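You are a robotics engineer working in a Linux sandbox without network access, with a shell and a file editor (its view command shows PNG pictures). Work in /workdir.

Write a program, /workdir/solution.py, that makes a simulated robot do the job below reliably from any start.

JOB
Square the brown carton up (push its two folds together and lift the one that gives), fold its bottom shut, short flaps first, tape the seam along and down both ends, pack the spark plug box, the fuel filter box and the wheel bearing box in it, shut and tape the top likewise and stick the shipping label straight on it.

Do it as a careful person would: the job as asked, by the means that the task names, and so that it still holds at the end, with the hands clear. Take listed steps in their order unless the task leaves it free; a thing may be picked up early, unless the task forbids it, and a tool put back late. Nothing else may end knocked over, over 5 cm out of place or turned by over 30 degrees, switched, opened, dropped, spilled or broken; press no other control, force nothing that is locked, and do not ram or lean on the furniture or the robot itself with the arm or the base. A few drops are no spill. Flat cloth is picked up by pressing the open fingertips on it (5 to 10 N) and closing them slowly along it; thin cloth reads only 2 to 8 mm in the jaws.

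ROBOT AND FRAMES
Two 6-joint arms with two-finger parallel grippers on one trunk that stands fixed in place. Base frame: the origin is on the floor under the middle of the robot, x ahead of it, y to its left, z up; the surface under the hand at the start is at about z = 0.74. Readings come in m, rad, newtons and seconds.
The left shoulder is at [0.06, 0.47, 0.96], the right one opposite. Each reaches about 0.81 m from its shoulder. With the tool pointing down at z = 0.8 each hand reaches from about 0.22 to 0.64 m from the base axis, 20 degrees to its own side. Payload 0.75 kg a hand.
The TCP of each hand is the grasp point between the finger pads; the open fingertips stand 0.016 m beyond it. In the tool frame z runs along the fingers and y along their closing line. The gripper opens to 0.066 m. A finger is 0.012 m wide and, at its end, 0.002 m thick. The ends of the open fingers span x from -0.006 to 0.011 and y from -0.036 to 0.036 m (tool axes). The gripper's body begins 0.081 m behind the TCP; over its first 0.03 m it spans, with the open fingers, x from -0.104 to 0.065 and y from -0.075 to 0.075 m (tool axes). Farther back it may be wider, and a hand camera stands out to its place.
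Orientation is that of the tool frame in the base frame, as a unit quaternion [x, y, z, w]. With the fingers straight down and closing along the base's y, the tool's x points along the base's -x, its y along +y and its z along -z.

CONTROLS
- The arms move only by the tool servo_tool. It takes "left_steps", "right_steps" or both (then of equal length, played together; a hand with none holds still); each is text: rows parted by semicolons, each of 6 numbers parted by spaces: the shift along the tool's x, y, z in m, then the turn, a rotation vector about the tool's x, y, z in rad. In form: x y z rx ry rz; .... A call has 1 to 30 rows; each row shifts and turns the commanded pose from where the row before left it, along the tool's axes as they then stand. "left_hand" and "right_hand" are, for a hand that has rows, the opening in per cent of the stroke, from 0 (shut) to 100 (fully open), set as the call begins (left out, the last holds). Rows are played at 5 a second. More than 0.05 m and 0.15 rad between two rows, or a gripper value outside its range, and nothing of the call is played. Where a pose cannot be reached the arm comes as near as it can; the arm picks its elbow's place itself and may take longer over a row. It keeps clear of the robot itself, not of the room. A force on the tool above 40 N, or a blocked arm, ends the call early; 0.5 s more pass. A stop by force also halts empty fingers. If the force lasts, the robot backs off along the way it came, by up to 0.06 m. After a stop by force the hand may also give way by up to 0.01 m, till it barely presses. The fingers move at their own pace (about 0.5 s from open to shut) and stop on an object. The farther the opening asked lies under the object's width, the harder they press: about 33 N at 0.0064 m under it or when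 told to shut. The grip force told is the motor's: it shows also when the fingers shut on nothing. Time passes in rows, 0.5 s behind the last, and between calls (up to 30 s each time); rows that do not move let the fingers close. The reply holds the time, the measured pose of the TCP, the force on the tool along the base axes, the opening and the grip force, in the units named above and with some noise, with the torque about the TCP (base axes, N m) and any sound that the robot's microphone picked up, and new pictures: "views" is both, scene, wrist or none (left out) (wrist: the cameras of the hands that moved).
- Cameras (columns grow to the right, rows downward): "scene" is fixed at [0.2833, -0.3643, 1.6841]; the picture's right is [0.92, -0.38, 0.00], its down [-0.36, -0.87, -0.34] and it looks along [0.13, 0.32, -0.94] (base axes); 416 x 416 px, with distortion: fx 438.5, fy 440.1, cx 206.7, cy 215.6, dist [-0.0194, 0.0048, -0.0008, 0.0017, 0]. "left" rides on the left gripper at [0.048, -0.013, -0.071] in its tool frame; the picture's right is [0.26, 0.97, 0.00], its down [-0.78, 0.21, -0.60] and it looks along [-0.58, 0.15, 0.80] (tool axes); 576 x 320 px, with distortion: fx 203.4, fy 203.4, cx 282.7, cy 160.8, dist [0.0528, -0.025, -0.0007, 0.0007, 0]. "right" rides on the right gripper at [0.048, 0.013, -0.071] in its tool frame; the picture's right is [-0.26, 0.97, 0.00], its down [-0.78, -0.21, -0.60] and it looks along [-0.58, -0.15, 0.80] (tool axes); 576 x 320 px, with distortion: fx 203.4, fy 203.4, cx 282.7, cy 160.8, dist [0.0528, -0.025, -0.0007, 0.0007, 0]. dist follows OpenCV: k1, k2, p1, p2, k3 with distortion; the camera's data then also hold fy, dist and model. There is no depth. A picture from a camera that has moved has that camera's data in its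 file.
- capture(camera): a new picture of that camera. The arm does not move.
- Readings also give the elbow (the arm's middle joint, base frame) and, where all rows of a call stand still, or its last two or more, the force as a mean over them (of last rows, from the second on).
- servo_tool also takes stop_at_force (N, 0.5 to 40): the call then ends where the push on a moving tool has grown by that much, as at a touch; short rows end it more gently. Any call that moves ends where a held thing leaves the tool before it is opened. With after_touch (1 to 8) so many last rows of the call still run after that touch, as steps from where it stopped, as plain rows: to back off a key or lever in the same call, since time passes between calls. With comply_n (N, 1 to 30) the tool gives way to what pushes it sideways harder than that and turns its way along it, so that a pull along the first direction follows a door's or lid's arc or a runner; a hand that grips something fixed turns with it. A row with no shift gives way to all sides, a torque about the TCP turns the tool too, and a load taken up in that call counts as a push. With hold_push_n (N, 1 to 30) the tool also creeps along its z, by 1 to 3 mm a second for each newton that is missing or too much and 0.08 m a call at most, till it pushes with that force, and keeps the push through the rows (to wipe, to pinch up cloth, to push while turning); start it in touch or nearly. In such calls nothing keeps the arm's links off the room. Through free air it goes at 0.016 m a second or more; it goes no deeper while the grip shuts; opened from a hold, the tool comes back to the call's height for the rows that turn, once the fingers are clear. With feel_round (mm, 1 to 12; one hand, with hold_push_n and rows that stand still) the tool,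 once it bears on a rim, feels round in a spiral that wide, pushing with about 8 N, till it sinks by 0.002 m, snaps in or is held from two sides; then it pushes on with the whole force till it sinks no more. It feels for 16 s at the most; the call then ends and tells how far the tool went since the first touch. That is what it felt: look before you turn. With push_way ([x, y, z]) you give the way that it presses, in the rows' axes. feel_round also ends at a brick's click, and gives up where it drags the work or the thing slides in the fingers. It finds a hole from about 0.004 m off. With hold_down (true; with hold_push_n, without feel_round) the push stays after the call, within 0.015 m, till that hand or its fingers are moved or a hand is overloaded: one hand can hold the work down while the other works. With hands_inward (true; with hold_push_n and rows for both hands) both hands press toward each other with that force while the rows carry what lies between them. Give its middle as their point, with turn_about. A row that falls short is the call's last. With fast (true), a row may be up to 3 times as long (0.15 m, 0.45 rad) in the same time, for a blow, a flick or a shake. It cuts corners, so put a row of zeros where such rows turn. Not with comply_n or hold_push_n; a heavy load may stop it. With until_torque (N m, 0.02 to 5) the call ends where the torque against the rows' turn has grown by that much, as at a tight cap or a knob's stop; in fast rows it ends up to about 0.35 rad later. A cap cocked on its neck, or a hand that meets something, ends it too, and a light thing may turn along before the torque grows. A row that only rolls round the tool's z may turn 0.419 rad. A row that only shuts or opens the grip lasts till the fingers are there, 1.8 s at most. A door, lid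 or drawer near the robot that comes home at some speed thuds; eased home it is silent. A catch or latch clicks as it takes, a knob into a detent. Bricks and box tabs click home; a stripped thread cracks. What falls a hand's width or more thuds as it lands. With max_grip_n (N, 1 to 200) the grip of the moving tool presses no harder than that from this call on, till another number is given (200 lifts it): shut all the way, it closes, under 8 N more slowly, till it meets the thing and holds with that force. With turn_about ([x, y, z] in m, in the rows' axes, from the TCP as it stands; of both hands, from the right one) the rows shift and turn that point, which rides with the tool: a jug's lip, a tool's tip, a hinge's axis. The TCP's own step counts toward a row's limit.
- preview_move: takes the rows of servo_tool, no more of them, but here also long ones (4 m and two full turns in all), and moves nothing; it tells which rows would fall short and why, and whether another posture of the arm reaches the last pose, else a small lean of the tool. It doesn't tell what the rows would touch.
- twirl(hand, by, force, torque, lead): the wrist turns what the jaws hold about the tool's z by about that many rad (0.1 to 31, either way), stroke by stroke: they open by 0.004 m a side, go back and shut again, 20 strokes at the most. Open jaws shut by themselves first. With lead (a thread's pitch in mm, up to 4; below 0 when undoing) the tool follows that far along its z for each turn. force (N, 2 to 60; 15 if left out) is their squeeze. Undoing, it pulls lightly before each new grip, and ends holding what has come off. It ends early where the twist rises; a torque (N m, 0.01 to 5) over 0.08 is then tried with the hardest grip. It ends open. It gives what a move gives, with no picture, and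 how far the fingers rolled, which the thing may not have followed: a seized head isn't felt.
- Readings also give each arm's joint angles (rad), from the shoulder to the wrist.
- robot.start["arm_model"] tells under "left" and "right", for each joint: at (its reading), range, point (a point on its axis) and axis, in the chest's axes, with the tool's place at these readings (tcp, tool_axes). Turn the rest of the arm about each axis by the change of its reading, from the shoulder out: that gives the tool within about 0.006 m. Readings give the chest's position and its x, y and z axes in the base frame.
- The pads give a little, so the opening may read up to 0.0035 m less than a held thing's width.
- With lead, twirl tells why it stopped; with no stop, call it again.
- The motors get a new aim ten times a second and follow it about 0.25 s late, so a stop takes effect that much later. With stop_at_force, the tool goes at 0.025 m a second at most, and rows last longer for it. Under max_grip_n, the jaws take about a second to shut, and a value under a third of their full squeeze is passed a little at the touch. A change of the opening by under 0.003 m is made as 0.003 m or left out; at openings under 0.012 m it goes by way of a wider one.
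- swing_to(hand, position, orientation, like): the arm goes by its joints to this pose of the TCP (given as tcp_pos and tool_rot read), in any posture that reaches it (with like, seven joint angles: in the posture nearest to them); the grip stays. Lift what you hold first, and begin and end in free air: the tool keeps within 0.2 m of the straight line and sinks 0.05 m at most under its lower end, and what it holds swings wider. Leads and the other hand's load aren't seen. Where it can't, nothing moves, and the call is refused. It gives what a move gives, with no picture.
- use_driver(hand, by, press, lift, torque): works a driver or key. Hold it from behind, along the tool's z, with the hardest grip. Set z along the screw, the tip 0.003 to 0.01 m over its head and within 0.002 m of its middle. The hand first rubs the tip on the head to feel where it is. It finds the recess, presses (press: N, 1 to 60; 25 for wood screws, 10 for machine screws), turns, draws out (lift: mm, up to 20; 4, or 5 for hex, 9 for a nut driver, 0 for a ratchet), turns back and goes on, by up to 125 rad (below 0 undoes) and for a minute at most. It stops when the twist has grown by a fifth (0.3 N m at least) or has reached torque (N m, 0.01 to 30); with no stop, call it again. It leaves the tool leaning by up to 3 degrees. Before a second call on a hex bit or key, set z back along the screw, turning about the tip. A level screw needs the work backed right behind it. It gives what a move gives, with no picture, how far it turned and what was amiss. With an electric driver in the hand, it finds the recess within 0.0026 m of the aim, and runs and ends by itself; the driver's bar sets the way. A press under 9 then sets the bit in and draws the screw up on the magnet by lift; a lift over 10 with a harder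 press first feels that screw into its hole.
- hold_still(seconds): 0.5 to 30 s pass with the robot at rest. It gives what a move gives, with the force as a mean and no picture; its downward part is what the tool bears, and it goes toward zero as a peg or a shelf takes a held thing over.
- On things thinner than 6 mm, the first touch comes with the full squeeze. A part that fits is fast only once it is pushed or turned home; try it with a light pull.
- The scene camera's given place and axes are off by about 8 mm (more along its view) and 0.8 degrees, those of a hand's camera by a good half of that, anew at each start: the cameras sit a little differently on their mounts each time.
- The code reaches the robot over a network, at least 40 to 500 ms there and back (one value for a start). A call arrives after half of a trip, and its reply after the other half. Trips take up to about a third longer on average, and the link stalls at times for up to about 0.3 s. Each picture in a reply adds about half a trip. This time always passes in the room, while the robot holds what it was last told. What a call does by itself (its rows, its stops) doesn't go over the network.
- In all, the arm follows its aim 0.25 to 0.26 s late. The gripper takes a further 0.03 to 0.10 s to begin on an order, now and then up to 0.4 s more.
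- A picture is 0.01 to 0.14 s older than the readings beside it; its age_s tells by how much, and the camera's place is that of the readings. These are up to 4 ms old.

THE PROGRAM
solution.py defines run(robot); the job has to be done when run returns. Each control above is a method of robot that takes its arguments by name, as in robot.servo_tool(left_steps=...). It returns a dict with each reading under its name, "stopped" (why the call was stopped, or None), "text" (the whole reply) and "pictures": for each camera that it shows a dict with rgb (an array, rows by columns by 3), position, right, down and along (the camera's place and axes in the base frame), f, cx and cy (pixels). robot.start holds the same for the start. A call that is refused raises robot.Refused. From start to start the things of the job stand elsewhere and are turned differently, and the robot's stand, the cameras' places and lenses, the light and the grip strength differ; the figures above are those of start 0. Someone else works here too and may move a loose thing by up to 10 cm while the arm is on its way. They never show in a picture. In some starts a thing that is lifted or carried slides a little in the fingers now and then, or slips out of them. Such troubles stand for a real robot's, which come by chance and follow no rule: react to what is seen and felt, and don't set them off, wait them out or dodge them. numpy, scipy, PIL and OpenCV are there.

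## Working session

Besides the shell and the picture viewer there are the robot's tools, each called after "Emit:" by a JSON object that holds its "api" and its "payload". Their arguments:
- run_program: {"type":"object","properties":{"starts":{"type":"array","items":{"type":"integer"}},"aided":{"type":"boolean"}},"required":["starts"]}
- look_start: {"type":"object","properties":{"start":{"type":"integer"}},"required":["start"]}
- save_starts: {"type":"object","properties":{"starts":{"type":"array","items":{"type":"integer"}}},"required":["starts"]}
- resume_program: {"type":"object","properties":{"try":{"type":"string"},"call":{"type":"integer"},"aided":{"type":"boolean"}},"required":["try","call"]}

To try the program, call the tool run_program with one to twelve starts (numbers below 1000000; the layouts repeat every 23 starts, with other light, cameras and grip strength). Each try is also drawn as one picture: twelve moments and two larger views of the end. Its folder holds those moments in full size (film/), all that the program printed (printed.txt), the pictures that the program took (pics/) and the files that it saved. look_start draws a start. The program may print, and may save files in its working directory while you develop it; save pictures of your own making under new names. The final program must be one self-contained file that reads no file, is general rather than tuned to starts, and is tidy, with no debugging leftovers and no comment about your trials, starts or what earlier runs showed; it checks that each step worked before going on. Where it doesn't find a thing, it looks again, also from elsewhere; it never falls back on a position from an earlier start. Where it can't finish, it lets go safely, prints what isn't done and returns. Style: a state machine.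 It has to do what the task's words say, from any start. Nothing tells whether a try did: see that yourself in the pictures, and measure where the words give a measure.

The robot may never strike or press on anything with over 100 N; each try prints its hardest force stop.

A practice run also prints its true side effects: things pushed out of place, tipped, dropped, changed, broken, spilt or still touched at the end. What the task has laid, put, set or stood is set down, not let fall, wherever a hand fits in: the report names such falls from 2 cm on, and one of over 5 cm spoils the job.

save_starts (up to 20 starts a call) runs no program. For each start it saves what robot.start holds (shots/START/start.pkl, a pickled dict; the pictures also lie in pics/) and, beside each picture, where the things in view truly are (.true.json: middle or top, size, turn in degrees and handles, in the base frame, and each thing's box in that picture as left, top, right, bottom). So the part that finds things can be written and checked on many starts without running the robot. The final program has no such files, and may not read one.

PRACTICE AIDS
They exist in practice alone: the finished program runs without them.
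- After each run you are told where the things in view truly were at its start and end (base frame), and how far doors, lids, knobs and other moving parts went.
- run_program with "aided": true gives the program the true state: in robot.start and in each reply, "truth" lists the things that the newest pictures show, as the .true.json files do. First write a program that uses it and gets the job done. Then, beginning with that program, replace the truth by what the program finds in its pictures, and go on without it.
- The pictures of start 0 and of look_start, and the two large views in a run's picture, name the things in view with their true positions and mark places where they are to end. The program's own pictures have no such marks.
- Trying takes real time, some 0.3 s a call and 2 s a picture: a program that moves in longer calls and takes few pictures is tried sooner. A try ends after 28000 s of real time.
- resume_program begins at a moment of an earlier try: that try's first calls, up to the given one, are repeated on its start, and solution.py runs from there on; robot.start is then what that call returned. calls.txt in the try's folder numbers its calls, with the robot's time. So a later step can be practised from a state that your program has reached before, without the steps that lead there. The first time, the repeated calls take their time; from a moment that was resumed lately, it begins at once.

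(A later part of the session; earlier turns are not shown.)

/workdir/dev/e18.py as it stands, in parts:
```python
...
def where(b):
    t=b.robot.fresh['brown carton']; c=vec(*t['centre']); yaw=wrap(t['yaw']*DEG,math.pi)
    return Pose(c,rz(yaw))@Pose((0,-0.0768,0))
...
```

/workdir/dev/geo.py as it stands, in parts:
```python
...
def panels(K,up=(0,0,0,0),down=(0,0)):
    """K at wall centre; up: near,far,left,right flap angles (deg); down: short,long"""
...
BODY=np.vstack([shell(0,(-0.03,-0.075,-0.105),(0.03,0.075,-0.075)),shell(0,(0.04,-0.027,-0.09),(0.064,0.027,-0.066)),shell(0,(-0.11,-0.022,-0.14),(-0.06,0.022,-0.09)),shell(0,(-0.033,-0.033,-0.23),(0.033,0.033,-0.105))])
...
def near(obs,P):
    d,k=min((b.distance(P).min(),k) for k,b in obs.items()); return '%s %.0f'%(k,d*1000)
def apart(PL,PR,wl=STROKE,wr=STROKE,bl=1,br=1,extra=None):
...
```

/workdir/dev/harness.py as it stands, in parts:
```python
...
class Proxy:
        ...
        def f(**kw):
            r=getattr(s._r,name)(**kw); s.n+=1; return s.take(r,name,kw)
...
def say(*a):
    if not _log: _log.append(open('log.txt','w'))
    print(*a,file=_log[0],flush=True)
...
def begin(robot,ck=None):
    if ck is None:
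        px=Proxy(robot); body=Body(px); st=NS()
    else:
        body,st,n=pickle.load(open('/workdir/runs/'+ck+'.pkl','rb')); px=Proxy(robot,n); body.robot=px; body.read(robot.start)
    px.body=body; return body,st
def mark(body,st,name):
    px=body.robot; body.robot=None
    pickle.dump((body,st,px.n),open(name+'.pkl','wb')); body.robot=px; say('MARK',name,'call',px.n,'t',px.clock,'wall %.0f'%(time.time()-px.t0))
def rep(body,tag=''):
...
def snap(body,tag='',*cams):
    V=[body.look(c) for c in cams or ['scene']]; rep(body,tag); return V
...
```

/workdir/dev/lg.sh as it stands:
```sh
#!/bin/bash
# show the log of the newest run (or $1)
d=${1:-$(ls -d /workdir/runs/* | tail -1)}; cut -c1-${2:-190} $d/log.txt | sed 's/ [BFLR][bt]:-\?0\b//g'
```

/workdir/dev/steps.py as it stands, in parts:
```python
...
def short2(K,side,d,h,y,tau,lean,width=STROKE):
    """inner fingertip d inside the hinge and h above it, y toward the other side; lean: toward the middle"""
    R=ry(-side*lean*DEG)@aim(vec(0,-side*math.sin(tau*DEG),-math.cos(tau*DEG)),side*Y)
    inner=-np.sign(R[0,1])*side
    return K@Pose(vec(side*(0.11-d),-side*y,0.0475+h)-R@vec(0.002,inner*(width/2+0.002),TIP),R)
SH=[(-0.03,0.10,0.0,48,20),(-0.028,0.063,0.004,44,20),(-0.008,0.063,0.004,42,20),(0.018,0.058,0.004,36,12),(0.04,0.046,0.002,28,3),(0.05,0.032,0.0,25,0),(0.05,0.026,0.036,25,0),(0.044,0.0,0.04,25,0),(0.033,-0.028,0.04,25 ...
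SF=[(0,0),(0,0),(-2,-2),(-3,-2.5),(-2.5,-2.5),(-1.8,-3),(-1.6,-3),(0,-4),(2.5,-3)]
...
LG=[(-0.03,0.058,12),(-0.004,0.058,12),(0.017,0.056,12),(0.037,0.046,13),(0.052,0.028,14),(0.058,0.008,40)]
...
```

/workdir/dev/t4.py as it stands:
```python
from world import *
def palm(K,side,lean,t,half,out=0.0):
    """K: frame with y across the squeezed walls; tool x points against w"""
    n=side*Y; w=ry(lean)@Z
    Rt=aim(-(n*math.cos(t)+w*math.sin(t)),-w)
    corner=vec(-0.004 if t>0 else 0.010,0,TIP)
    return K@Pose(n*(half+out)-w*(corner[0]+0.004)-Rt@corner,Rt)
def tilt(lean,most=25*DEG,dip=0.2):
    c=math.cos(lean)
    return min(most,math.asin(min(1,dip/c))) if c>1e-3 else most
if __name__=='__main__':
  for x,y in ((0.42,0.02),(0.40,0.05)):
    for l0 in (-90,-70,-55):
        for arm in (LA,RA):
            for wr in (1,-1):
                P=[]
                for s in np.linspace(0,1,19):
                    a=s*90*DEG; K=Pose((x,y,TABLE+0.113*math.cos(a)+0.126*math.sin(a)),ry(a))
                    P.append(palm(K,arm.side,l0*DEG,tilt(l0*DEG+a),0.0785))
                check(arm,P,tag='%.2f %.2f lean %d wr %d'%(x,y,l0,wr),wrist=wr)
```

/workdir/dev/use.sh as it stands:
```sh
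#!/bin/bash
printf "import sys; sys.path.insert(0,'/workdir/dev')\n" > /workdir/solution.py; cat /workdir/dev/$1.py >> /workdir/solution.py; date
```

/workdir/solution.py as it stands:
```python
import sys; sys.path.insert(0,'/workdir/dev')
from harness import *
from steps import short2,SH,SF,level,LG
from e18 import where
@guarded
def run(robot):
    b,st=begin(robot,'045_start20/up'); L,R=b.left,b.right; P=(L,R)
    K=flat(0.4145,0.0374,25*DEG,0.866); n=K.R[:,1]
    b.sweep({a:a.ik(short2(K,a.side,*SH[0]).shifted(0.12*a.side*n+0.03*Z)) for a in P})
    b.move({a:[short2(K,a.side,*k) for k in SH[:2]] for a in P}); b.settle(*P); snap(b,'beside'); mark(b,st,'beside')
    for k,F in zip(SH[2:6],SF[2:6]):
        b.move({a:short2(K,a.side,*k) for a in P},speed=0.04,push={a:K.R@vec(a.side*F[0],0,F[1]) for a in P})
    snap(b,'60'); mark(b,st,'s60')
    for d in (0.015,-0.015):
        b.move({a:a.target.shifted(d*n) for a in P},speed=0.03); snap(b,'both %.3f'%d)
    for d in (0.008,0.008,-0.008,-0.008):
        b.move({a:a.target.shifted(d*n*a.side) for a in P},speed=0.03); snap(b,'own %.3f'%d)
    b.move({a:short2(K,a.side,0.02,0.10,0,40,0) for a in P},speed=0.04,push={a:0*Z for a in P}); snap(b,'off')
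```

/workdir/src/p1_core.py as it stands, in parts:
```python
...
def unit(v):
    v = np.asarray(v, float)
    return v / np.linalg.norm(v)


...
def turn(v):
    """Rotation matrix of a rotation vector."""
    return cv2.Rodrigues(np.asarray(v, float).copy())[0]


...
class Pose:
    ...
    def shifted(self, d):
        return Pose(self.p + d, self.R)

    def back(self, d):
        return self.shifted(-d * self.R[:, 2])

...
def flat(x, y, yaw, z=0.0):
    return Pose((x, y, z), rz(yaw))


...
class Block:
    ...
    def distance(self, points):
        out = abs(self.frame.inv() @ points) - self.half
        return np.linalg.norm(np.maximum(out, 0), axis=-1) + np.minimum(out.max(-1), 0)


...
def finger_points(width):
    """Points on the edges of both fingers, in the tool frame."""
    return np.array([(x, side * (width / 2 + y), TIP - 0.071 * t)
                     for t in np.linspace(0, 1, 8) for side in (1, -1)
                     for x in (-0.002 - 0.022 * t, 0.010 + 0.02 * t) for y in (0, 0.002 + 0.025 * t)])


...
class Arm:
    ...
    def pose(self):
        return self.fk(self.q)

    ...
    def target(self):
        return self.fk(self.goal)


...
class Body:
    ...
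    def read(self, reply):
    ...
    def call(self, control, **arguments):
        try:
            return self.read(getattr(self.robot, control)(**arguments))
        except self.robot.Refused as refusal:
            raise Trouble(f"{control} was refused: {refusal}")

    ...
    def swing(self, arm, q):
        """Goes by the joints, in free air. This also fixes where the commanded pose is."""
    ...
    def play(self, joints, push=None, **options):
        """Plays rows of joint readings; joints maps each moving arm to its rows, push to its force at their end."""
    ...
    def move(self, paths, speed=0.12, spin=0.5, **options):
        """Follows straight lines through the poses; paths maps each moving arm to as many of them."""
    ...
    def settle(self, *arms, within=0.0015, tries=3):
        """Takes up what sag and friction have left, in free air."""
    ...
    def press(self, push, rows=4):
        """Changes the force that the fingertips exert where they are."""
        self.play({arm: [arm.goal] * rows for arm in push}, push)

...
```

Emit:
{"api": "resume_program", "payload": {"try": "045_start20", "call": 116, "aided": true}}

```text
start 20: the program ran to its end; ended at 209 s after 25 calls; force stops 0; side effects: none; picture: runs/046_start20/film.png
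truly, at the start (base frame, m): brown carton middle [0.465, 0.105, 0.742], turned -90.0 degrees; spark plug box middle [0.355, -0.325, 0.759], turned -90.0 degrees; brown carton inside top [0.42, 0.105, 0.818], turned -90.0 degrees; fuel filter box middle [0.43, -0.35, 0.763], turned -90.0 degrees; wheel bearing box middle [0.435, -0.24, 0.758], turned -90.0 degrees; shipping label middle [0.56, -0.315, 0.821], turned -90.0 degrees; spares board middle [0.48, -0.295, 0.743], turned -90.0 degrees; label feeder middle [0.586, -0.315, 0.783], turned -90.0 degrees; brown carton left bottom flap middle [0.38, 0.14, 0.748], turned to 0.0 degrees (shut 90.0, open 0.0); brown carton front bottom flap middle [0.376, 0.105, 0.742], turned to 0.0 degrees (shut 90.0, open 0.0); brown carton left wall middle [0.465, 0.14, 0.748], turned to 2.0 degrees (shut 90.0, open 0.0); brown carton back bottom flap middle [0.376, -0.045, 0.751], turned to 0.0 degrees (shut 90.0, open 0.0); brown carton back wall middle [0.465, -0.045, 0.751], turned to 178.0 degrees (shut 90.0, open 0.0); brown carton right bottom flap middle [0.38, -0.08, 0.744], turned to -0.0 degrees (shut 90.0, open 0.0); brown carton left top flap middle [0.55, 0.14, 0.748], turned to 0.0 degrees (shut 90.0, open 0.0); brown carton front top flap middle [0.554, 0.105, 0.742], turned to 0.0 degrees (shut 90.0, open 0.0)
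truly, at the end (base frame, m): brown carton middle [0.371, 0.099, 0.866], turned -149.0 degrees; spark plug box middle [0.355, -0.325, 0.759], turned -90.0 degrees; brown carton right bottom flap middle [0.336, -0.011, 0.945], turned to 33.4 degrees (shut 90.0, open 0.0); brown carton left bottom flap middle [0.493, 0.082, 0.945], turned to 32.9 degrees (shut 90.0, open 0.0); brown carton front bottom flap middle [0.371, 0.099, 0.955], turned to -0.9 degrees (shut 90.0, open 0.0); brown carton back bottom flap middle [0.458, -0.029, 0.955], turned to -0.9 degrees (shut 90.0, open 0.0); brown carton right wall middle [0.319, -0.023, 0.866], turned to 93.0 degrees (shut 90.0, open 0.0); brown carton left wall middle [0.51, 0.093, 0.866], turned to 93.0 degrees (shut 90.0, open 0.0); brown carton back wall middle [0.457, -0.028, 0.866], turned to 87.0 degrees (shut 90.0, open 0.0); brown carton right top flap middle [0.319, -0.023, 0.782], turned to 0.1 degrees (shut 90.0, open 0.0); brown carton left top flap middle [0.51, 0.093, 0.782], turned to 0.0 degrees (shut 90.0, open 0.0); brown carton front top flap middle [0.371, 0.099, 0.778], turned to 0.1 degrees (shut 90.0, open 0.0); carton leaflet middle [0.785, -0.03, 0.873], turned -90.0 degrees; red tape gun middle [0.479, 0.34, 0.775], turned 0.0 degrees; tape gun board middle [0.48, 0.34, 0.743], turned -90.0 degrees; spares board middle [0.48, -0.295, 0.743], turned -90.0 degrees
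truly, parts that move: brown carton left bottom flap turns from 90 (shut) to 0 (open) degrees: 0 at the start, 0 to 60.3 on the way, 32.9 at the end; brown carton front bottom flap turns from 90 (shut) to 0 (open) degrees: 0 at the start, -0.9 to 0.1 on the way, -0.9 at the end; brown carton left wall turns from 90 (shut) to 0 (open) degrees: 2 at the start, 2 to 93 on the way, 93 at the end; brown carton back bottom flap turns from 90 (shut) to 0 (open) degrees: 0 at the start, -0.9 to 0 on the way, -0.9 at the end; brown carton back wall turns from 90 (shut) to 0 (open) degrees: 178 at the start, 87 to 178 on the way, 87 at the end; brown carton right bottom flap turns from 90 (shut) to 0 (open) degrees: -0 at the start, -0 to 61.9 on the way, 33.4 at the end; brown carton left top flap turns from 90 (shut) to 0 (open) degrees: 0 at the start, 0 to 0 on the way, 0 at the end; brown carton front top flap turns from 90 (shut) to 0 (open) degrees: 0 at the start, -0.1 to 4.7 on the way, 0.1 at the end
```

```bash
cd /workdir && dev/lg.sh "" 230
```

```text
122 beside l e[-1, 0, 1] F[13, -8, 1] w66 r e[1, 1, -1] F[3, 2, -3] w66 |  Bw:91 Lw:89 Rw:89 C[0.382, 0.107, 0.866] y-155 t90
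MARK beside call 122 t 189.8 wall 8
127 60 l e[2, 4, 1] F[0, 4, 3] w66 r e[-2, 2, 2] F[-6, -5, 3] w66 |  Bw:89 Lb:56 Lw:91 Rb:59 Rw:91 C[0.376, 0.104, 0.866] y-151 t90
MARK s60 call 127 t 195.9 wall 15
129 both 0.015 l e[-1, 1, 1] F[15, -9, 2] w66 r e[2, 0, 0] F[-10, -13, -1] w66 |  Bw:90 Ft:5 Lb:59 Lw:90 Rb:62 Rw:90 C[0.37, 0.114, 0.866] y-149 t90
131 both -0.015 l e[-2, 2, 0] F[-10, 11, 0] w66 r e[0, 1, 1] F[7, 12, 3] w66 |  Bt:7 Bw:89 Lb:60 Lw:91 Rb:60 Rw:91 C[0.374, 0.103, 0.868] y-150 t91
133 own 0.008 l e[-1, 0, 1] F[13, -9, 4] w66 r e[1, 1, 2] F[7, 12, 4] w66 |  Bt:4 Bw:92 Lb:59 Lw:88 Rb:59 Rw:88 C[0.374, 0.102, 0.866] y-146 t90
135 own 0.008 l e[-3, -2, 2] F[14, -10, 4] w66 r e[-1, 2, 3] F[8, 12, 4] w66 |  Bb:-1 Bt:2 Bw:94 Fb:-1 Lb:58 Lw:86 Rb:59 Rw:86 C[0.372, 0.1, 0.866] y-144 t90
137 own -0.008 l e[-3, 2, -1] F[-11, 11, 0] w66 r e[5, 0, 1] F[-7, -11, 1] w66 |  Bb:-1 Bt:2 Bw:91 Fb:-1 Lb:60 Lw:89 Rb:61 Rw:89 C[0.372, 0.1, 0.866] y-145 t90
139 own -0.008 l e[-3, 2, -1] F[-11, 11, 0] w66 r e[5, -1, 1] F[-8, -12, 0] w66 |  Bb:-1 Bt:1 Bw:87 Fb:-1 Lb:60 Lw:93 Rb:61 Rw:93 C[0.371, 0.099, 0.866] y-148 t90
141 off l e[-1, 1, 1] F[14, -9, 3] w66 r e[2, 0, 1] F[8, 9, 2] w66 |  Bb:-1 Bt:1 Bw:87 Fb:-1 Lb:33 Lw:93 Rb:33 Rw:93 C[0.371, 0.099, 0.866] y-149 t90
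```

```bash
cd /workdir/dev
cat > t6.py <<'EOF'
from steps import *
K=flat(0.415,0.045,25*DEG,0.866)
def short3(K,side,d,h,y,tau,lean,roll,width=STROKE,flip=1):
    R=ry(-side*lean*DEG)@aim(vec(0,-side*math.sin(tau*DEG),-math.cos(tau*DEG)),flip*side*Y)@rz(roll*DEG)
    inner=-np.sign(R[0,1])*side
    return K@Pose(vec(side*(0.11-d),-side*y,0.0475+h)-R@vec(0.004,inner*(width/2+0.001),TIP),R)
if __name__=='__main__':
  O=panels(K,(160,160,0,0)); O2={k:v for k,v in O.items() if k[:2] in('le','ri')}
  res=[]
  for flip in (1,-1):
    for tau in (4,8,12,16,20):
      for lean in (-10,0,10,20):
        for roll in range(-60,61,15):
          P={s:short3(K,s,0.009,-0.024,0.0,tau,lean,roll,flip=flip) for s in (1,-1)}
          room=min(r.room(P[r.side],1) for r in (LA,RA))/DEG
          if room<8: continue
          c=min(b.distance(P[1]@BODY).min() for b in O.values()); c2=min(b.distance(P[1]@finger_points(STROKE)).min() for b in O2.values())
          if min(c,c2)<0.0: continue
          res.append((round(min(c,c2)*1000),flip,tau,lean,roll,round(room),round(1000*apart(P[1],P[-1])),[round(np.linalg.norm(P[r.side].back(0.1998).p-r.shoulder),3) for r in (LA,RA)]))
  for r in sorted(res)[::-1][:25]: print(r)
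EOF
python3 t6.py
```

```text
(18, -1, 12, -10, 0, 16, 153, [np.float64(0.593), np.float64(0.474)])
(17, -1, 8, 0, 15, 14, 109, [np.float64(0.598), np.float64(0.519)])
(15, 1, 12, 0, 15, 18, 105, [np.float64(0.591), np.float64(0.516)])
(15, 1, 8, 0, 15, 9, 106, [np.float64(0.604), np.float64(0.525)])
(13, 1, 12, -10, 0, 12, 153, [np.float64(0.6), np.float64(0.479)])
(12, 1, 16, -10, 0, 18, 154, [np.float64(0.587), np.float64(0.47)])
(10, 1, 20, -10, 0, 22, 155, [np.float64(0.574), np.float64(0.461)])
(10, -1, 16, -10, 0, 21, 154, [np.float64(0.58), np.float64(0.465)])
(10, -1, 12, -10, 15, 11, 143, [np.float64(0.601), np.float64(0.479)])
(9, 1, 16, -10, 15, 16, 139, [np.float64(0.593), np.float64(0.477)])
(9, 1, 12, 0, 30, 16, 99, [np.float64(0.596), np.float64(0.524)])
(9, -1, 16, -10, -15, 16, 157, [np.float64(0.571), np.float64(0.462)])
(9, -1, 12, 0, 15, 20, 110, [np.float64(0.585), np.float64(0.51)])
(9, -1, 12, 0, 0, 23, 120, [np.float64(0.577), np.float64(0.505)])
(9, -1, 12, -10, -15, 13, 154, [np.float64(0.585), np.float64(0.471)])
(8, 1, 16, 0, 15, 23, 105, [np.float64(0.577), np.float64(0.508)])
(8, 1, 12, 10, 30, 23, 66, [np.float64(0.58), np.float64(0.555)])
(8, 1, 4, 10, 0, 16, 79, [np.float64(0.595), np.float64(0.558)])
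(7, 1, 8, 10, 30, 17, 59, [np.float64(0.593), np.float64(0.564)])
(7, 1, 4, 20, 0, 20, 35, [np.float64(0.58), np.float64(0.587)])
(7, -1, 16, 0, 0, 26, 120, [np.float64(0.564), np.float64(0.496)])
(7, -1, 12, 0, -15, 11, 123, [np.float64(0.568), np.float64(0.502)])
(7, -1, 4, 10, 15, 16, 70, [np.float64(0.596), np.float64(0.558)])
(6, 1, 4, 10, 15, 12, 69, [np.float64(0.602), np.float64(0.564)])
(6, -1, 16, 10, 0, 23, 80, [np.float64(0.548), np.float64(0.527)])
```

```bash
cd /workdir && cat > dev/e20.py <<'EOF'
from harness import *
from steps import short2,SH,SF,level,LG
from e18 import where
def arc(a,r): a*=DEG; return r*math.sin(a)-0.0035*math.cos(a), r*math.cos(a)+0.0035*math.sin(a)
def F(a,r,M=0.22): a*=DEG; return -M/r*math.cos(a),-M/r*math.sin(a)
@guarded
def run(robot):
    b,st=begin(robot,'046_start20/s60'); L,R=b.left,b.right; P=(L,R)
    K=flat(0.4145,0.0374,25*DEG,0.866); n=K.R[:,1]
    def go(ks,f=(0,0),speed=0.04):
        b.move({a:[short2(K,a.side,*k) for k in ks] for a in P},speed=speed,push={a:K.R@vec(a.side*f[0],0,f[1]) for a in P})
    go([(*arc(45,0.062),0,25,0),(*arc(30,0.062),0,25,0),(*arc(15,0.062),0,25,0)]); snap(b,'lifted')
    K=where(b); K.p[2]=0.866; say(K.p,K.yaw/DEG)
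    y=0.034
    go([(*arc(15,0.06),y,25,0),(*arc(33,0.06),y,25,0)])
    go([(*arc(a,0.06),y,25,0) for a in (45,57,68)],F(68,0.06)); rep(b,'68')
    go([(*arc(a,0.058),y,25,0) for a in (80,92)],F(92,0.058)); snap(b,'92'); mark(b,st,'s92')
    for amp in (0.006,0.01):
        if max(a.pose.p[2]-a.target.p[2] for a in P)<0.005: break
        go([(*arc(92,0.058),y+s*amp,25,0) for s in (-1,1,0)],F(92,0.058),0.025); snap(b,'wiggled')
    else: return
    go([(0.04,-0.012,y,25,0),(0.033,-0.028,y,25,0)],(2.5,-3)); snap(b,'125'); mark(b,st,'s125')
    w=0.012
    b.move({a:short2(K,a.side,0.03,-0.028,y,25,0) for a in P},push={a:-1*Z for a in P})
    b.play({a:[a.goal]*7 for a in P},left_hand=w/STROKE*100,right_hand=w/STROKE*100,max_grip_n=15)
    snap(b,'pinched'); mark(b,st,'pinched')
    b.play({a:[a.goal]*4 for a in P},left_hand=100,right_hand=100,max_grip_n=200,push={a:0*Z for a in P}); rep(b,'open')
    go([(0.033,0.0,y,25,0),(0.033,0.04,0.03,25,0),(0.02,0.10,0,48,10)],speed=0.06); snap(b,'out'); mark(b,st,'short')
EOF
dev/use.sh e20
```

```text
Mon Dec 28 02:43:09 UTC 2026
```

Emit:
{"api": "resume_program", "payload": {"try": "046_start20", "call": 127, "aided": true}}

```text
start 20: the program ran to its end; ended at 214 s after 10 calls; force stops 0; side effects: pk carton right is still touched; pk carton left is still touched; pk carton left bottom is still touched; pk carton right bottom is still touched; picture: runs/047_start20/film.png
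truly, at the start (base frame, m): brown carton middle [0.465, 0.105, 0.742], turned -90.0 degrees; spark plug box middle [0.355, -0.325, 0.759], turned -90.0 degrees; brown carton inside top [0.42, 0.105, 0.818], turned -90.0 degrees; fuel filter box middle [0.43, -0.35, 0.763], turned -90.0 degrees; wheel bearing box middle [0.435, -0.24, 0.758], turned -90.0 degrees; shipping label middle [0.56, -0.315, 0.821], turned -90.0 degrees; spares board middle [0.48, -0.295, 0.743], turned -90.0 degrees; label feeder middle [0.586, -0.315, 0.783], turned -90.0 degrees; brown carton left bottom flap middle [0.38, 0.14, 0.748], turned to 0.0 degrees (shut 90.0, open 0.0); brown carton front bottom flap middle [0.376, 0.105, 0.742], turned to 0.0 degrees (shut 90.0, open 0.0); brown carton left wall middle [0.465, 0.14, 0.748], turned to 2.0 degrees (shut 90.0, open 0.0); brown carton back bottom flap middle [0.376, -0.045, 0.751], turned to 0.0 degrees (shut 90.0, open 0.0); brown carton back wall middle [0.465, -0.045, 0.751], turned to 178.0 degrees (shut 90.0, open 0.0); brown carton right bottom flap middle [0.38, -0.08, 0.744], turned to -0.0 degrees (shut 90.0, open 0.0); brown carton left top flap middle [0.55, 0.14, 0.748], turned to 0.0 degrees (shut 90.0, open 0.0); brown carton front top flap middle [0.554, 0.105, 0.742], turned to 0.0 degrees (shut 90.0, open 0.0)
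truly, at the end (base frame, m): brown carton middle [0.371, 0.097, 0.867], turned -148.0 degrees; brown carton inside top [0.412, 0.032, 0.911], turned -148.0 degrees; brown carton left bottom flap middle [0.497, 0.086, 0.877], turned to 160.6 degrees (shut 90.0, open 0.0); brown carton right bottom flap middle [0.33, -0.02, 0.878], turned to 158.9 degrees (shut 90.0, open 0.0); brown carton left wall middle [0.507, 0.093, 0.867], turned to 90.9 degrees (shut 90.0, open 0.0); brown carton right wall middle [0.319, -0.027, 0.866], turned to 90.9 degrees (shut 90.0, open 0.0); brown carton back wall middle [0.455, -0.032, 0.867], turned to 89.1 degrees (shut 90.0, open 0.0); brown carton front bottom flap middle [0.371, 0.097, 0.955], turned to 0.1 degrees (shut 90.0, open 0.0); brown carton back bottom flap middle [0.455, -0.032, 0.955], turned to 0.0 degrees (shut 90.0, open 0.0); brown carton left top flap middle [0.507, 0.093, 0.782], turned to 0.0 degrees (shut 90.0, open 0.0); brown carton right top flap middle [0.319, -0.027, 0.782], turned to 0.1 degrees (shut 90.0, open 0.0); brown carton back top flap middle [0.455, -0.031, 0.778], turned to 0.9 degrees (shut 90.0, open 0.0); brown carton front top flap middle [0.371, 0.097, 0.778], turned to 0.2 degrees (shut 90.0, open 0.0); carton leaflet middle [0.785, -0.03, 0.873], turned -90.0 degrees; red tape gun middle [0.479, 0.34, 0.775], turned 0.0 degrees; tape gun board middle [0.48, 0.34, 0.743], turned -90.0 degrees
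truly, parts that move: brown carton left bottom flap turns from 90 (shut) to 0 (open) degrees: 0 at the start, 0 to 160.6 on the way, 160.6 at the end; brown carton front bottom flap turns from 90 (shut) to 0 (open) degrees: 0 at the start, 0 to 0.1 on the way, 0.1 at the end; brown carton left wall turns from 90 (shut) to 0 (open) degrees: 2 at the start, 2 to 91.5 on the way, 90.9 at the end; brown carton back bottom flap turns from 90 (shut) to 0 (open) degrees: 0 at the start, 0 to 0 on the way, 0 at the end; brown carton back wall turns from 90 (shut) to 0 (open) degrees: 178 at the start, 88.5 to 178 on the way, 89.1 at the end; brown carton right bottom flap turns from 90 (shut) to 0 (open) degrees: -0 at the start, -0 to 158.9 on the way, 158.9 at the end; brown carton left top flap turns from 90 (shut) to 0 (open) degrees: 0 at the start, 0 to 0 on the way, 0 at the end; brown carton front top flap turns from 90 (shut) to 0 (open) degrees: 0 at the start, -0.2 to 0.6 on the way, 0.2 at the end
```

```bash
cd /workdir && dev/lg.sh "" 230
```

```text
129 lifted l e[-1, 1, 1] F[-16, 11, -5] w66 r e[2, 1, 1] F[9, 11, 2] w66 |  Bw:89 Lb:27 Lw:91 Rb:28 Rw:91 C[0.376, 0.104, 0.866] y-151 t90
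[0.4132 0.0368 0.866 ] 29.000000000000004
131 68 l e[1, 3, 3] F[15, -8, 5] w66 r e[3, 2, 1] F[-1, 0, 4] w66 |  Bw:92 Lb:64 Lw:88 Rb:68 Rw:88 C[0.378, 0.105, 0.866] y-151 t90
133 92 l e[-2, 1, 0] F[3, -2, 7] w66 r e[1, 0, 1] F[2, 3, 7] w66 |  Bt:1 Bw:92 Lb:90 Lw:88 Rb:92 Rw:88 C[0.379, 0.105, 0.866] y-151 t90
MARK s92 call 133 t 205.3 wall 11
135 125 l e[-3, 0, 1] F[0, -4, 6] w66 r e[2, 1, 5] F[10, 10, 2] w66 |  Bt:1 Bw:91 Ft:1 Lb:129 Lw:89 Rw:89 C[0.377, 0.105, 0.866] y-151 t90
MARK s125 call 135 t 207.6 wall 15
  #137 stopped in row 1 (right hand): the held thing left the tool; the commanded pose is now the measured one
Traceback (most recent call last):
  File "/workdir/dev/harness.py", line 48, in run
    try: f(robot)
         ~^^^^^^^
  File "solution.py", line 26, in run
    b.play({a:[a.goal]*7 for a in P},left_hand=w/STROKE*100,right_hand=w/STROKE*100,max_grip_n=15)
    ~~~~~~^^^^^^^^^^^^^^^^^^^^^^^^^^^^^^^^^^^^^^^^^^^^^^^^^^^^^^^^^^^^^^^^^^^^^^^^^^^^^^^^^^^^^^^^
  File "/workdir/src/p1_core.py", line 386, in play
    self.check(self.call("servo_tool", views="none", **texts, **options), joints)
    ~~~~~~~~~~^^^^^^^^^^^^^^^^^^^^^^^^^^^^^^^^^^^^^^^^^^^^^^^^^^^^^^^^^^^^^^^^^^^
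  File "/workdir/src/p1_core.py", line 363, in check
    raise (Lost if "left the tool" in reply["stopped"] else Trouble)(f"the move was stopped: {reply['stopped']}")
load.Lost: the move was stopped: stopped in row 1 (right hand): the held thing left the tool; the commanded pose is now the measured one
```

```bash
cd /workdir/dev && cat >> steps.py <<'EOF'
def arc(a,r): a*=DEG; return r*math.sin(a)-0.0035*math.cos(a), r*math.cos(a)+0.0035*math.sin(a)
def FF(a,r,M=0.22): a*=DEG; return -M/r*math.cos(a),-M/r*math.sin(a)
def touch(R,point,normal,at=0.0):
    """tip (at: place along the closing line) rests on the surface point"""
    m=normal@R
    return Pose(point+normal*(0.006*abs(m[0])+0.001*abs(m[1]))-R@vec(0.004,at,TIP),R)
def slant(heading,tau,up=-1):
    z=vec(math.cos(heading*DEG)*math.sin(tau*DEG),math.sin(heading*DEG)*math.sin(tau*DEG),-math.cos(tau*DEG))
    return aim(z,up*Z)
def lflap(K,side,x,a,r,tau=50,off=0.0):
    d,h=arc(a,r); n=vec(0,side*math.cos(a*DEG),math.sin(a*DEG))
    return K@touch(slant(-90*side,tau),vec(x,side*(0.075-d),0.051+h)+off*n,n)
def straddle(K,x,s,tau=50,lift=0.0):
    """right hand: far fingertip stays on the right flap, the near one swings over the seam"""
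    R=slant(90-25*s,tau); far=np.sign(R[0,1]); h=unit(np.cross(R[:,1]*far,Z))
    R=turn(h*-lift/0.066)@R
    return K@touch(R,vec(x+0.034,-0.015,0.0545),Z,far*0.034)
EOF
cat > t7.py <<'EOF'
from steps import *
K=flat(0.4132,0.0368,29*DEG,0.866)
for a,off in ((0,0.03),(0,0),(30,0),(60,0),(90,0)):
    O=panels(K,(90,90,a,a)); P={s:lflap(K,s,0.03,a,0.06 if s<0 else 0.055,off=off) for s in (1,-1)}
    print(a,[(near(O,P[r.side]@BODY),near(O,P[r.side]@finger_points(0.066)),round(r.room(P[r.side])/DEG)) for r in (LA,RA)],'apart %.0f'%(1000*apart(P[1],P[-1],0.03)))
for s,l in ((0,0),(0,0.008),(1,0.008),(1,0)):
    p=straddle(K,0.03,s,lift=l); print(s,l,round(RA.room(p)/DEG),'apart %.0f'%(1000*apart(P[1],p,0.02)),K.inv()@(p@np.array([[0.01,0.034,TIP],[0.01,-0.034,TIP]])))
EOF
python3 t7.py
cat > e21.py <<'EOF'
from harness import *
from steps import *
from e18 import where
@guarded
def run(robot):
    b,st=begin(robot,'047_start20/s125'); L,R=b.left,b.right; P=(L,R)
    K=flat(0.4132,0.0368,29*DEG,0.866); n=K.R[:,1]; y=0.034
    def go(ks,f=(0,0),speed=0.04):
        b.move({a:[short2(K,a.side,*k) for k in ks] for a in P},speed=speed,push={a:K.R@vec(a.side*f[0],0,f[1]) for a in P})
    go([(0.02,-0.03,y,25,0),(0.009,-0.03,y,25,0)],(7,-1.5),0.03); snap(b,'over')
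    go([(0.033,-0.02,y,25,0),(0.033,0.0,y,25,0),(0.033,0.04,0.03,25,0),(0.02,0.10,0,48,10)],speed=0.06); snap(b,'out'); mark(b,st,'short')
    K=where(b); K.p[2]=0.866; say(K.p,K.yaw/DEG); st.K=K
    r={L:0.055,R:0.06}; n=K.R[:,1]
    b.move({a:[lflap(K,a.side,0.03,0,r[a],off=0.03).shifted(0.06*Z),lflap(K,a.side,0.03,0,r[a],off=0.015)] for a in P},left_hand=30); b.settle(*P)
    for A in ((0,12),(25,40),(55,70),(80,90)):
        f=FF(A[-1],0.058,0.25)
        b.move({a:[lflap(K,a.side,0.03,x,r[a]) for x in A] for a in P},speed=0.035,push={a:a.side*f[0]*n+f[1]*Z for a in P}); rep(b,str(A))
        if max(abs(a.pose.p-a.target.p).max() for a in P)>0.012: snap(b,'stuck'); return
    snap(b,'shut'); mark(b,st,'shut')
    b.move({R:[straddle(K,0.03,0,lift=0.008),straddle(K,0.03,1,lift=0.008),straddle(K,0.03,1)]},speed=0.04); rep(b,'straddle')
    b.press({R:-11*Z,L:0*Z}); b.move({L:L.target.back(0.1).shifted(0.05*Z)},left_hand=100); snap(b,'held','scene','left','right'); mark(b,st,'held')
EOF
cd ..; dev/use.sh e21
```

```text
0 [('leftF 104', 'leftF 30', 16), ('rightF 107', 'rightF 30', 1)] apart 218
0 [('leftF 81', 'leftF 0', 15), ('rightF 84', 'rightF -0', -57)] apart 158
30 [('leftF 88', 'leftF 0', 14), ('rightF 88', 'rightF -0', -57)] apart 94
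60 [('leftF 65', 'leftF -0', 12), ('rightF 63', 'rightF -0', 4)] apart 51
90 [('leftW 42', 'leftF -0', 10), ('rightW 39', 'rightF -0', 8)] apart 32
0 0 8 apart 34 [[-0.004  -0.0189  0.0545]
 [ 0.064  -0.0189  0.0545]]
0 0.008 -57 apart 35 [[-0.0041 -0.0189  0.0628]
 [ 0.0634 -0.0189  0.0546]]
1 0.008 25 apart 10 [[ 0.0007  0.0103  0.0628]
 [ 0.0619 -0.0183  0.0546]]
1 0 28 apart 13 [[ 0.0007  0.0102  0.0545]
 [ 0.0624 -0.0185  0.0545]]
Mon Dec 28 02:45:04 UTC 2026
```

```bash
cd /workdir/dev && python3 - <<'EOF'
s=open('steps.py').read()
s=s[:s.index('def lflap')]+'''def lflap(K,side,x,a,r,tau=50,off=0.0):
    d,h=arc(a,r); n=vec(0,side*math.cos(a*DEG),math.sin(a*DEG))
    return K@touch(slant(-100 if side>0 else 57,tau),vec(x,side*(0.075-d),0.051+h)+off*n,n)
def straddle(K,x,y,width,tau=50,lift=0.0):
    R=slant(57,tau); far=np.sign(R[0,1]); h=unit(np.cross(R[:,1]*far,Z))
    P=touch(turn(h*-lift/0.066)@R,vec(x,y,0.0545+lift*width/0.132),Z)
    return K@P
'''
open('steps.py','w').write(s)
EOF
cat > t7.py <<'EOF'
from steps import *
K=flat(0.4132,0.0368,29*DEG,0.866)
for a,off in ((0,0.03),(0,0),(30,0),(60,0),(90,0)):
    O=panels(K,(90,90,a,a)); P={s:lflap(K,s,0.03,a,0.06 if s<0 else 0.052,off=off) for s in (1,-1)}
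    print(a,[(near(O,P[r.side]@BODY),near(O,P[r.side]@finger_points(0.0)),round(r.room(P[r.side])/DEG)) for r in (LA,RA)],'apart %.0f'%(1000*apart(P[1],P[-1],0.0,0.0)))
for y,w,l in ((-0.015,0,0.008),(-0.015,0.066,0.008),(-0.003,0.066,0.008),(0,0.066,0)):
    p=straddle(K,0.03,y,w,lift=l); print(y,l,round(RA.room(p)/DEG),'apart %.0f'%(1000*apart(P[1],p,0.0,w)),K.inv()@(p@np.array([[0.01,w/2,TIP],[0.01,-w/2,TIP]])))
EOF
python3 t7.py
python3 - <<'EOF'
s=open('e21.py').read()
s=s.replace("L:0.055","L:0.052").replace("left_hand=30","left_hand=0,right_hand=0")
s=s.replace("b.move({R:[straddle(K,0.03,0,lift=0.008),straddle(K,0.03,1,lift=0.008),straddle(K,0.03,1)]},speed=0.04)","b.move({R:straddle(K,0.03,-0.015,0.066,lift=0.008)},speed=0.005,right_hand=100); b.move({R:[straddle(K,0.03,-0.003,0.066,lift=0.008),straddle(K,0.03,0,0.066)]},speed=0.02)")
open('e21.py','w').write(s)
EOF
cd ..; dev/use.sh e21
```

```text
0 [('leftF 92', 'leftF 30', 27), ('rightF 67', 'rightF 29', 39)] apart 216
0 [('leftF 69', 'leftF -0', 25), ('rightF 43', 'rightF -1', 39)] apart 156
30 [('leftF 78', 'leftF -0', 24), ('rightF 48', 'rightF -0', 38)] apart 94
60 [('leftF 62', 'leftF -0', 23), ('rightF 44', 'rightF -0', 36)] apart 51
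90 [('leftW 40', 'leftF -0', 21), ('rightF 15', 'rightF -0', 33)] apart 30
-0.015 0.008 31 apart 30 [[ 0.0274 -0.0179  0.0546]
 [ 0.0274 -0.0179  0.0546]]
-0.015 0.008 31 apart 27 [[-0.     -0.0001  0.0626]
 [ 0.0549 -0.0358  0.0546]]
-0.003 0.008 30 apart 21 [[-0.      0.0119  0.0626]
 [ 0.0549 -0.0238  0.0546]]
0 0 33 apart 23 [[ 0.0002  0.0147  0.0545]
 [ 0.0556 -0.0212  0.0545]]
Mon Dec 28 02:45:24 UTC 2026
```

Emit:
{"api": "resume_program", "payload": {"try": "047_start20", "call": 135, "aided": true}}

```text
start 20: the program ran to its end; ended at 225 s after 11 calls; force stops 0; side effects: pk carton back bottom is still touched; pk carton front bottom is still touched; picture: runs/048_start20/film.png
truly, at the start (base frame, m): brown carton middle [0.465, 0.105, 0.742], turned -90.0 degrees; spark plug box middle [0.355, -0.325, 0.759], turned -90.0 degrees; brown carton inside top [0.42, 0.105, 0.818], turned -90.0 degrees; fuel filter box middle [0.43, -0.35, 0.763], turned -90.0 degrees; wheel bearing box middle [0.435, -0.24, 0.758], turned -90.0 degrees; shipping label middle [0.56, -0.315, 0.821], turned -90.0 degrees; spares board middle [0.48, -0.295, 0.743], turned -90.0 degrees; label feeder middle [0.586, -0.315, 0.783], turned -90.0 degrees; brown carton left bottom flap middle [0.38, 0.14, 0.748], turned to 0.0 degrees (shut 90.0, open 0.0); brown carton front bottom flap middle [0.376, 0.105, 0.742], turned to 0.0 degrees (shut 90.0, open 0.0); brown carton left wall middle [0.465, 0.14, 0.748], turned to 2.0 degrees (shut 90.0, open 0.0); brown carton back bottom flap middle [0.376, -0.045, 0.751], turned to 0.0 degrees (shut 90.0, open 0.0); brown carton back wall middle [0.465, -0.045, 0.751], turned to 178.0 degrees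 (shut 90.0, open 0.0); brown carton right bottom flap middle [0.38, -0.08, 0.744], turned to -0.0 degrees (shut 90.0, open 0.0); brown carton left top flap middle [0.55, 0.14, 0.748], turned to 0.0 degrees (shut 90.0, open 0.0); brown carton front top flap middle [0.554, 0.105, 0.742], turned to 0.0 degrees (shut 90.0, open 0.0)
truly, at the end (base frame, m): brown carton middle [0.39, 0.077, 0.866], turned -135.0 degrees; shipping label middle [0.56, -0.315, 0.821], turned -90.0 degrees; brown carton front bottom flap middle [0.392, 0.075, 0.955], turned to 3.6 degrees (shut 90.0, open 0.0); brown carton back bottom flap middle [0.487, -0.026, 0.953], turned to 18.7 degrees (shut 90.0, open 0.0); brown carton left bottom flap middle [0.495, 0.075, 0.923], turned to 75.4 degrees (shut 90.0, open 0.0); brown carton back wall middle [0.496, -0.035, 0.866], turned to 92.0 degrees (shut 90.0, open 0.0); brown carton right bottom flap middle [0.392, -0.032, 0.911], turned to 92.9 degrees (shut 90.0, open 0.0); brown carton left wall middle [0.522, 0.1, 0.866], turned to 88.0 degrees (shut 90.0, open 0.0); brown carton right wall middle [0.365, -0.058, 0.866], turned to 88.0 degrees (shut 90.0, open 0.0); brown carton front top flap middle [0.389, 0.078, 0.778], turned to -2.6 degrees (shut 90.0, open 0.0); brown carton back top flap middle [0.493, -0.032, 0.778], turned to 6.7 degrees (shut 90.0, open 0.0); brown carton left top flap middle [0.522, 0.101, 0.781], turned to 0.0 degrees (shut 90.0, open 0.0); brown carton right top flap middle [0.364, -0.058, 0.781], turned to 0.1 degrees (shut 90.0, open 0.0); carton leaflet middle [0.785, -0.03, 0.873], turned -90.0 degrees; red tape gun middle [0.479, 0.34, 0.775], turned 0.0 degrees; tape gun board middle [0.48, 0.34,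 0.743], turned -90.0 degrees
truly, parts that move: brown carton left bottom flap turns from 90 (shut) to 0 (open) degrees: 0 at the start, 0 to 133.9 on the way, 75.4 at the end; brown carton front bottom flap turns from 90 (shut) to 0 (open) degrees: 0 at the start, 0 to 9.8 on the way, 3.6 at the end; brown carton left wall turns from 90 (shut) to 0 (open) degrees: 2 at the start, 2 to 93.4 on the way, 88 at the end; brown carton back bottom flap turns from 90 (shut) to 0 (open) degrees: 0 at the start, 0 to 18.7 on the way, 18.7 at the end; brown carton back wall turns from 90 (shut) to 0 (open) degrees: 178 at the start, 86.6 to 178 on the way, 92 at the end; brown carton right bottom flap turns from 90 (shut) to 0 (open) degrees: -0 at the start, -0 to 172 on the way, 92.9 at the end; brown carton left top flap turns from 90 (shut) to 0 (open) degrees: 0 at the start, 0 to 0 on the way, 0 at the end; brown carton front top flap turns from 90 (shut) to 0 (open) degrees: 0 at the start, -2.6 to 0.7 on the way, -2.6 at the end
```

```bash
cd /workdir && dev/lg.sh "" 230
```

```text
137 over l e[-4, -1, 4] F[-22, 8, 2] w66 r e[4, -1, 0] F[17, 13, -2] w66 |  Bt:1 Bw:87 Lb:134 Lw:93 Rb:172 Rw:93 C[0.377, 0.1, 0.867] y-146 t90
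139 out l e[-1, 0, 0] F[11, -8, 3] w66 r e[1, 0, 1] F[10, 10, 0] w66 |  Bw:88 Ft:1 Lb:75 Lw:92 Rb:93 Rw:92 C[0.37, 0.102, 0.866] y-143 t90
MARK short call 139 t 214.0 wall 8
[0.4162 0.0407 0.866 ] 36.99999999999999
144 (0, 12) l e[-1, 0, -1] F[-9, 10, 1] w0 r e[0, 0, -1] F[18, 7, 1] w0 |  Bb:9 Bt:1 Bw:90 Fb:10 Ft:1 Lb:75 Lw:90 Rb:93 Rw:90 C[0.372, 0.103, 0.866] y-143 t90
145 (25, 40) l e[-9, 0, -8] F[-23, 22, 2] w0 r e[36, -29, 8] F[18, -14, 9] w0 |  Bb:18 Bt:6 Bw:92 Fb:4 Ft:-3 Lb:75 Lw:88 Rb:93 Rw:88 C[0.39, 0.077, 0.866] y-135 t90
146 stuck l e[-9, 0, -8] F[-23, 22, 2] w0 r e[36, -29, 8] F[18, -14, 9] w0 |  Bb:18 Bt:7 Bw:92 Fb:4 Ft:-3 Lb:75 Lw:88 Rb:93 Rw:88 C[0.39, 0.077, 0.866] y-135 t90
```

```bash
cd /workdir/dev && python3 - <<'EOF'
s=open('e21.py').read()
s=s.replace("    go([(0.02,-0.03,y,25,0),(0.009,-0.03,y,25,0)],(7,-1.5),0.03); snap(b,'over')\n","""    go([(0.033,-0.03,y,25,0)],(0,-1)); w=0.008
    for _ in range(3):
        try: b.play({a:[a.goal]*7 for a in P},left_hand=w/STROKE*100,right_hand=w/STROKE*100,max_grip_n=18); break
        except Lost: pass
    snap(b,'pinched')
    b.play({a:[a.goal]*4 for a in P},left_hand=100,right_hand=100,max_grip_n=200,push={a:0*Z for a in P}); rep(b,'open')
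""")
open('e21.py','w').write(s)
EOF
cd ..; dev/use.sh e21
```

```text
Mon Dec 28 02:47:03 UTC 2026
```

Emit:
{"api": "resume_program", "payload": {"try": "047_start20", "call": 135, "aided": true}}

```text
start 20: the program ran to its end; ended at 227 s after 9 calls; force stops 0; side effects: none; picture: runs/049_start20/film.png
truly, at the start (base frame, m): brown carton middle [0.465, 0.105, 0.742], turned -90.0 degrees; spark plug box middle [0.355, -0.325, 0.759], turned -90.0 degrees; brown carton inside top [0.42, 0.105, 0.818], turned -90.0 degrees; fuel filter box middle [0.43, -0.35, 0.763], turned -90.0 degrees; wheel bearing box middle [0.435, -0.24, 0.758], turned -90.0 degrees; shipping label middle [0.56, -0.315, 0.821], turned -90.0 degrees; spares board middle [0.48, -0.295, 0.743], turned -90.0 degrees; label feeder middle [0.586, -0.315, 0.783], turned -90.0 degrees; brown carton left bottom flap middle [0.38, 0.14, 0.748], turned to 0.0 degrees (shut 90.0, open 0.0); brown carton front bottom flap middle [0.376, 0.105, 0.742], turned to 0.0 degrees (shut 90.0, open 0.0); brown carton left wall middle [0.465, 0.14, 0.748], turned to 2.0 degrees (shut 90.0, open 0.0); brown carton back bottom flap middle [0.376, -0.045, 0.751], turned to 0.0 degrees (shut 90.0, open 0.0); brown carton back wall middle [0.465, -0.045, 0.751], turned to 178.0 degrees (shut 90.0, open 0.0); brown carton right bottom flap middle [0.38, -0.08, 0.744], turned to -0.0 degrees (shut 90.0, open 0.0); brown carton left top flap middle [0.55, 0.14, 0.748], turned to 0.0 degrees (shut 90.0, open 0.0); brown carton front top flap middle [0.554, 0.105, 0.742], turned to 0.0 degrees (shut 90.0, open 0.0)
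truly, at the end (base frame, m): brown carton middle [0.375, 0.106, 0.866], turned -147.0 degrees; shipping label middle [0.56, -0.315, 0.821], turned -90.0 degrees; brown carton front bottom flap middle [0.375, 0.105, 0.955], turned to 0.1 degrees (shut 90.0, open 0.0); brown carton back bottom flap middle [0.451, -0.028, 0.955], turned to 0.0 degrees (shut 90.0, open 0.0); brown carton back wall middle [0.451, -0.028, 0.866], turned to 92.8 degrees (shut 90.0, open 0.0); brown carton left bottom flap middle [0.477, 0.081, 0.898], turned to 112.7 degrees (shut 90.0, open 0.0); brown carton right bottom flap middle [0.349, -0.004, 0.898], turned to 113.1 degrees (shut 90.0, open 0.0); brown carton left wall middle [0.507, 0.099, 0.866], turned to 87.2 degrees (shut 90.0, open 0.0); brown carton front top flap middle [0.375, 0.105, 0.778], turned to 0.9 degrees (shut 90.0, open 0.0); brown carton right wall middle [0.319, -0.021, 0.866], turned to 87.2 degrees (shut 90.0, open 0.0); brown carton back top flap middle [0.451, -0.027, 0.778], turned to 0.9 degrees (shut 90.0, open 0.0); brown carton left top flap middle [0.507, 0.099, 0.782], turned to 0.0 degrees (shut 90.0, open 0.0); brown carton right top flap middle [0.319, -0.021, 0.782], turned to 0.1 degrees (shut 90.0, open 0.0); red tape gun middle [0.479, 0.34, 0.775], turned 0.0 degrees; tape gun board middle [0.48, 0.34, 0.743], turned -90.0 degrees; carton leaflet middle [0.785, -0.03, 0.873], turned -90.0 degrees
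truly, parts that move: brown carton left bottom flap turns from 90 (shut) to 0 (open) degrees: 0 at the start, 0 to 171.8 on the way, 112.7 at the end; brown carton front bottom flap turns from 90 (shut) to 0 (open) degrees: 0 at the start, 0 to 0.1 on the way, 0.1 at the end; brown carton left wall turns from 90 (shut) to 0 (open) degrees: 2 at the start, 2 to 89.2 on the way, 87.2 at the end; brown carton back bottom flap turns from 90 (shut) to 0 (open) degrees: 0 at the start, 0 to 0 on the way, 0 at the end; brown carton back wall turns from 90 (shut) to 0 (open) degrees: 178 at the start, 90.8 to 178 on the way, 92.8 at the end; brown carton right bottom flap turns from 90 (shut) to 0 (open) degrees: -0 at the start, -0 to 167.8 on the way, 113.1 at the end; brown carton left top flap turns from 90 (shut) to 0 (open) degrees: 0 at the start, 0 to 0 on the way, 0 at the end; brown carton front top flap turns from 90 (shut) to 0 (open) degrees: 0 at the start, 0 to 0.9 on the way, 0.9 at the end
```

```bash
cd /workdir && dev/lg.sh "" 230
```

```text
  #137 stopped in row 1 (left hand): the held thing left the tool; the commanded pose is now the measured one
  #138 stopped in row 4 (right hand): the held thing left the tool; the commanded pose is now the measured one
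140 pinched l e[0, 0, 1] F[0, 0, -5] w8 r e[1, 1, 3] F[-2, -2, -5] w8 |  Bt:1 Bw:95 Ft:1 Lb:171 Lw:85 Rb:168 Rw:85 C[0.376, 0.108, 0.87] y-147 t90
141 open l e[2, 0, 5] F[4, -2, -4] w66 r e[1, 2, 4] F[0, -1, 0] w66 |  Bt:1 Bw:93 Ft:1 Lb:125 Lw:87 Rb:123 Rw:87 C[0.378, 0.108, 0.866] y-148 t90
143 out l e[-1, 0, 16] F[11, -8, 2] w66 r e[-1, 0, 12] F[10, 10, 0] w66 |  Bt:1 Bw:93 Ft:1 Lb:113 Lw:87 Rb:113 Rw:87 C[0.375, 0.106, 0.866] y-147 t90
MARK short call 143 t 222.9 wall 20
[0.4168 0.0416 0.866 ] 33.00000000000001
Traceback (most recent call last):
  File "/workdir/dev/harness.py", line 48, in run
    try: f(robot)
         ~^^^^^^^
  File "solution.py", line 20, in run
    b.move({a:[lflap(K,a.side,0.03,0,r[a],off=0.03).shifted(0.06*Z),lflap(K,a.side,0.03,0,r[a],off=0.015)] for a in P},left_hand=0,right_hand=0); b.settle(*P)
                                                                                                                                                  ~~~~~~~~^^^^
  File "/workdir/src/p1_core.py", line 421, in settle
    raise Trouble("a hand is held up by something")
load.Trouble: a hand is held up by something
```

```bash
cd /workdir/dev
python3 - <<'EOF'
s=open('e21.py').read()
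a=s.index("    go([(0.033,-0.03,y"); e=s.index("    go([(0.033,-0.02,y")
s=s[:a]+"""    go([(*arc(95,0.036),y,25,0)],(1.5,-6),0.03)
    go([(*arc(a,0.034),y,25,0) for a in (115,135)],(5,-4.5),0.03); rep(b,'135')
    go([(0.018,-0.03,y,25,0),(0.008,-0.032,y,25,0)],(14,-1.5),0.03); rep(b,'over'); b.call('hold_still',seconds=3); snap(b,'over')
"""+s[e:]
s=s.replace("047_start20/s125","047_start20/s92")
open('e21.py','w').write(s)
EOF
cd ..; dev/use.sh e21
```

```text
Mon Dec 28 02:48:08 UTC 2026
```

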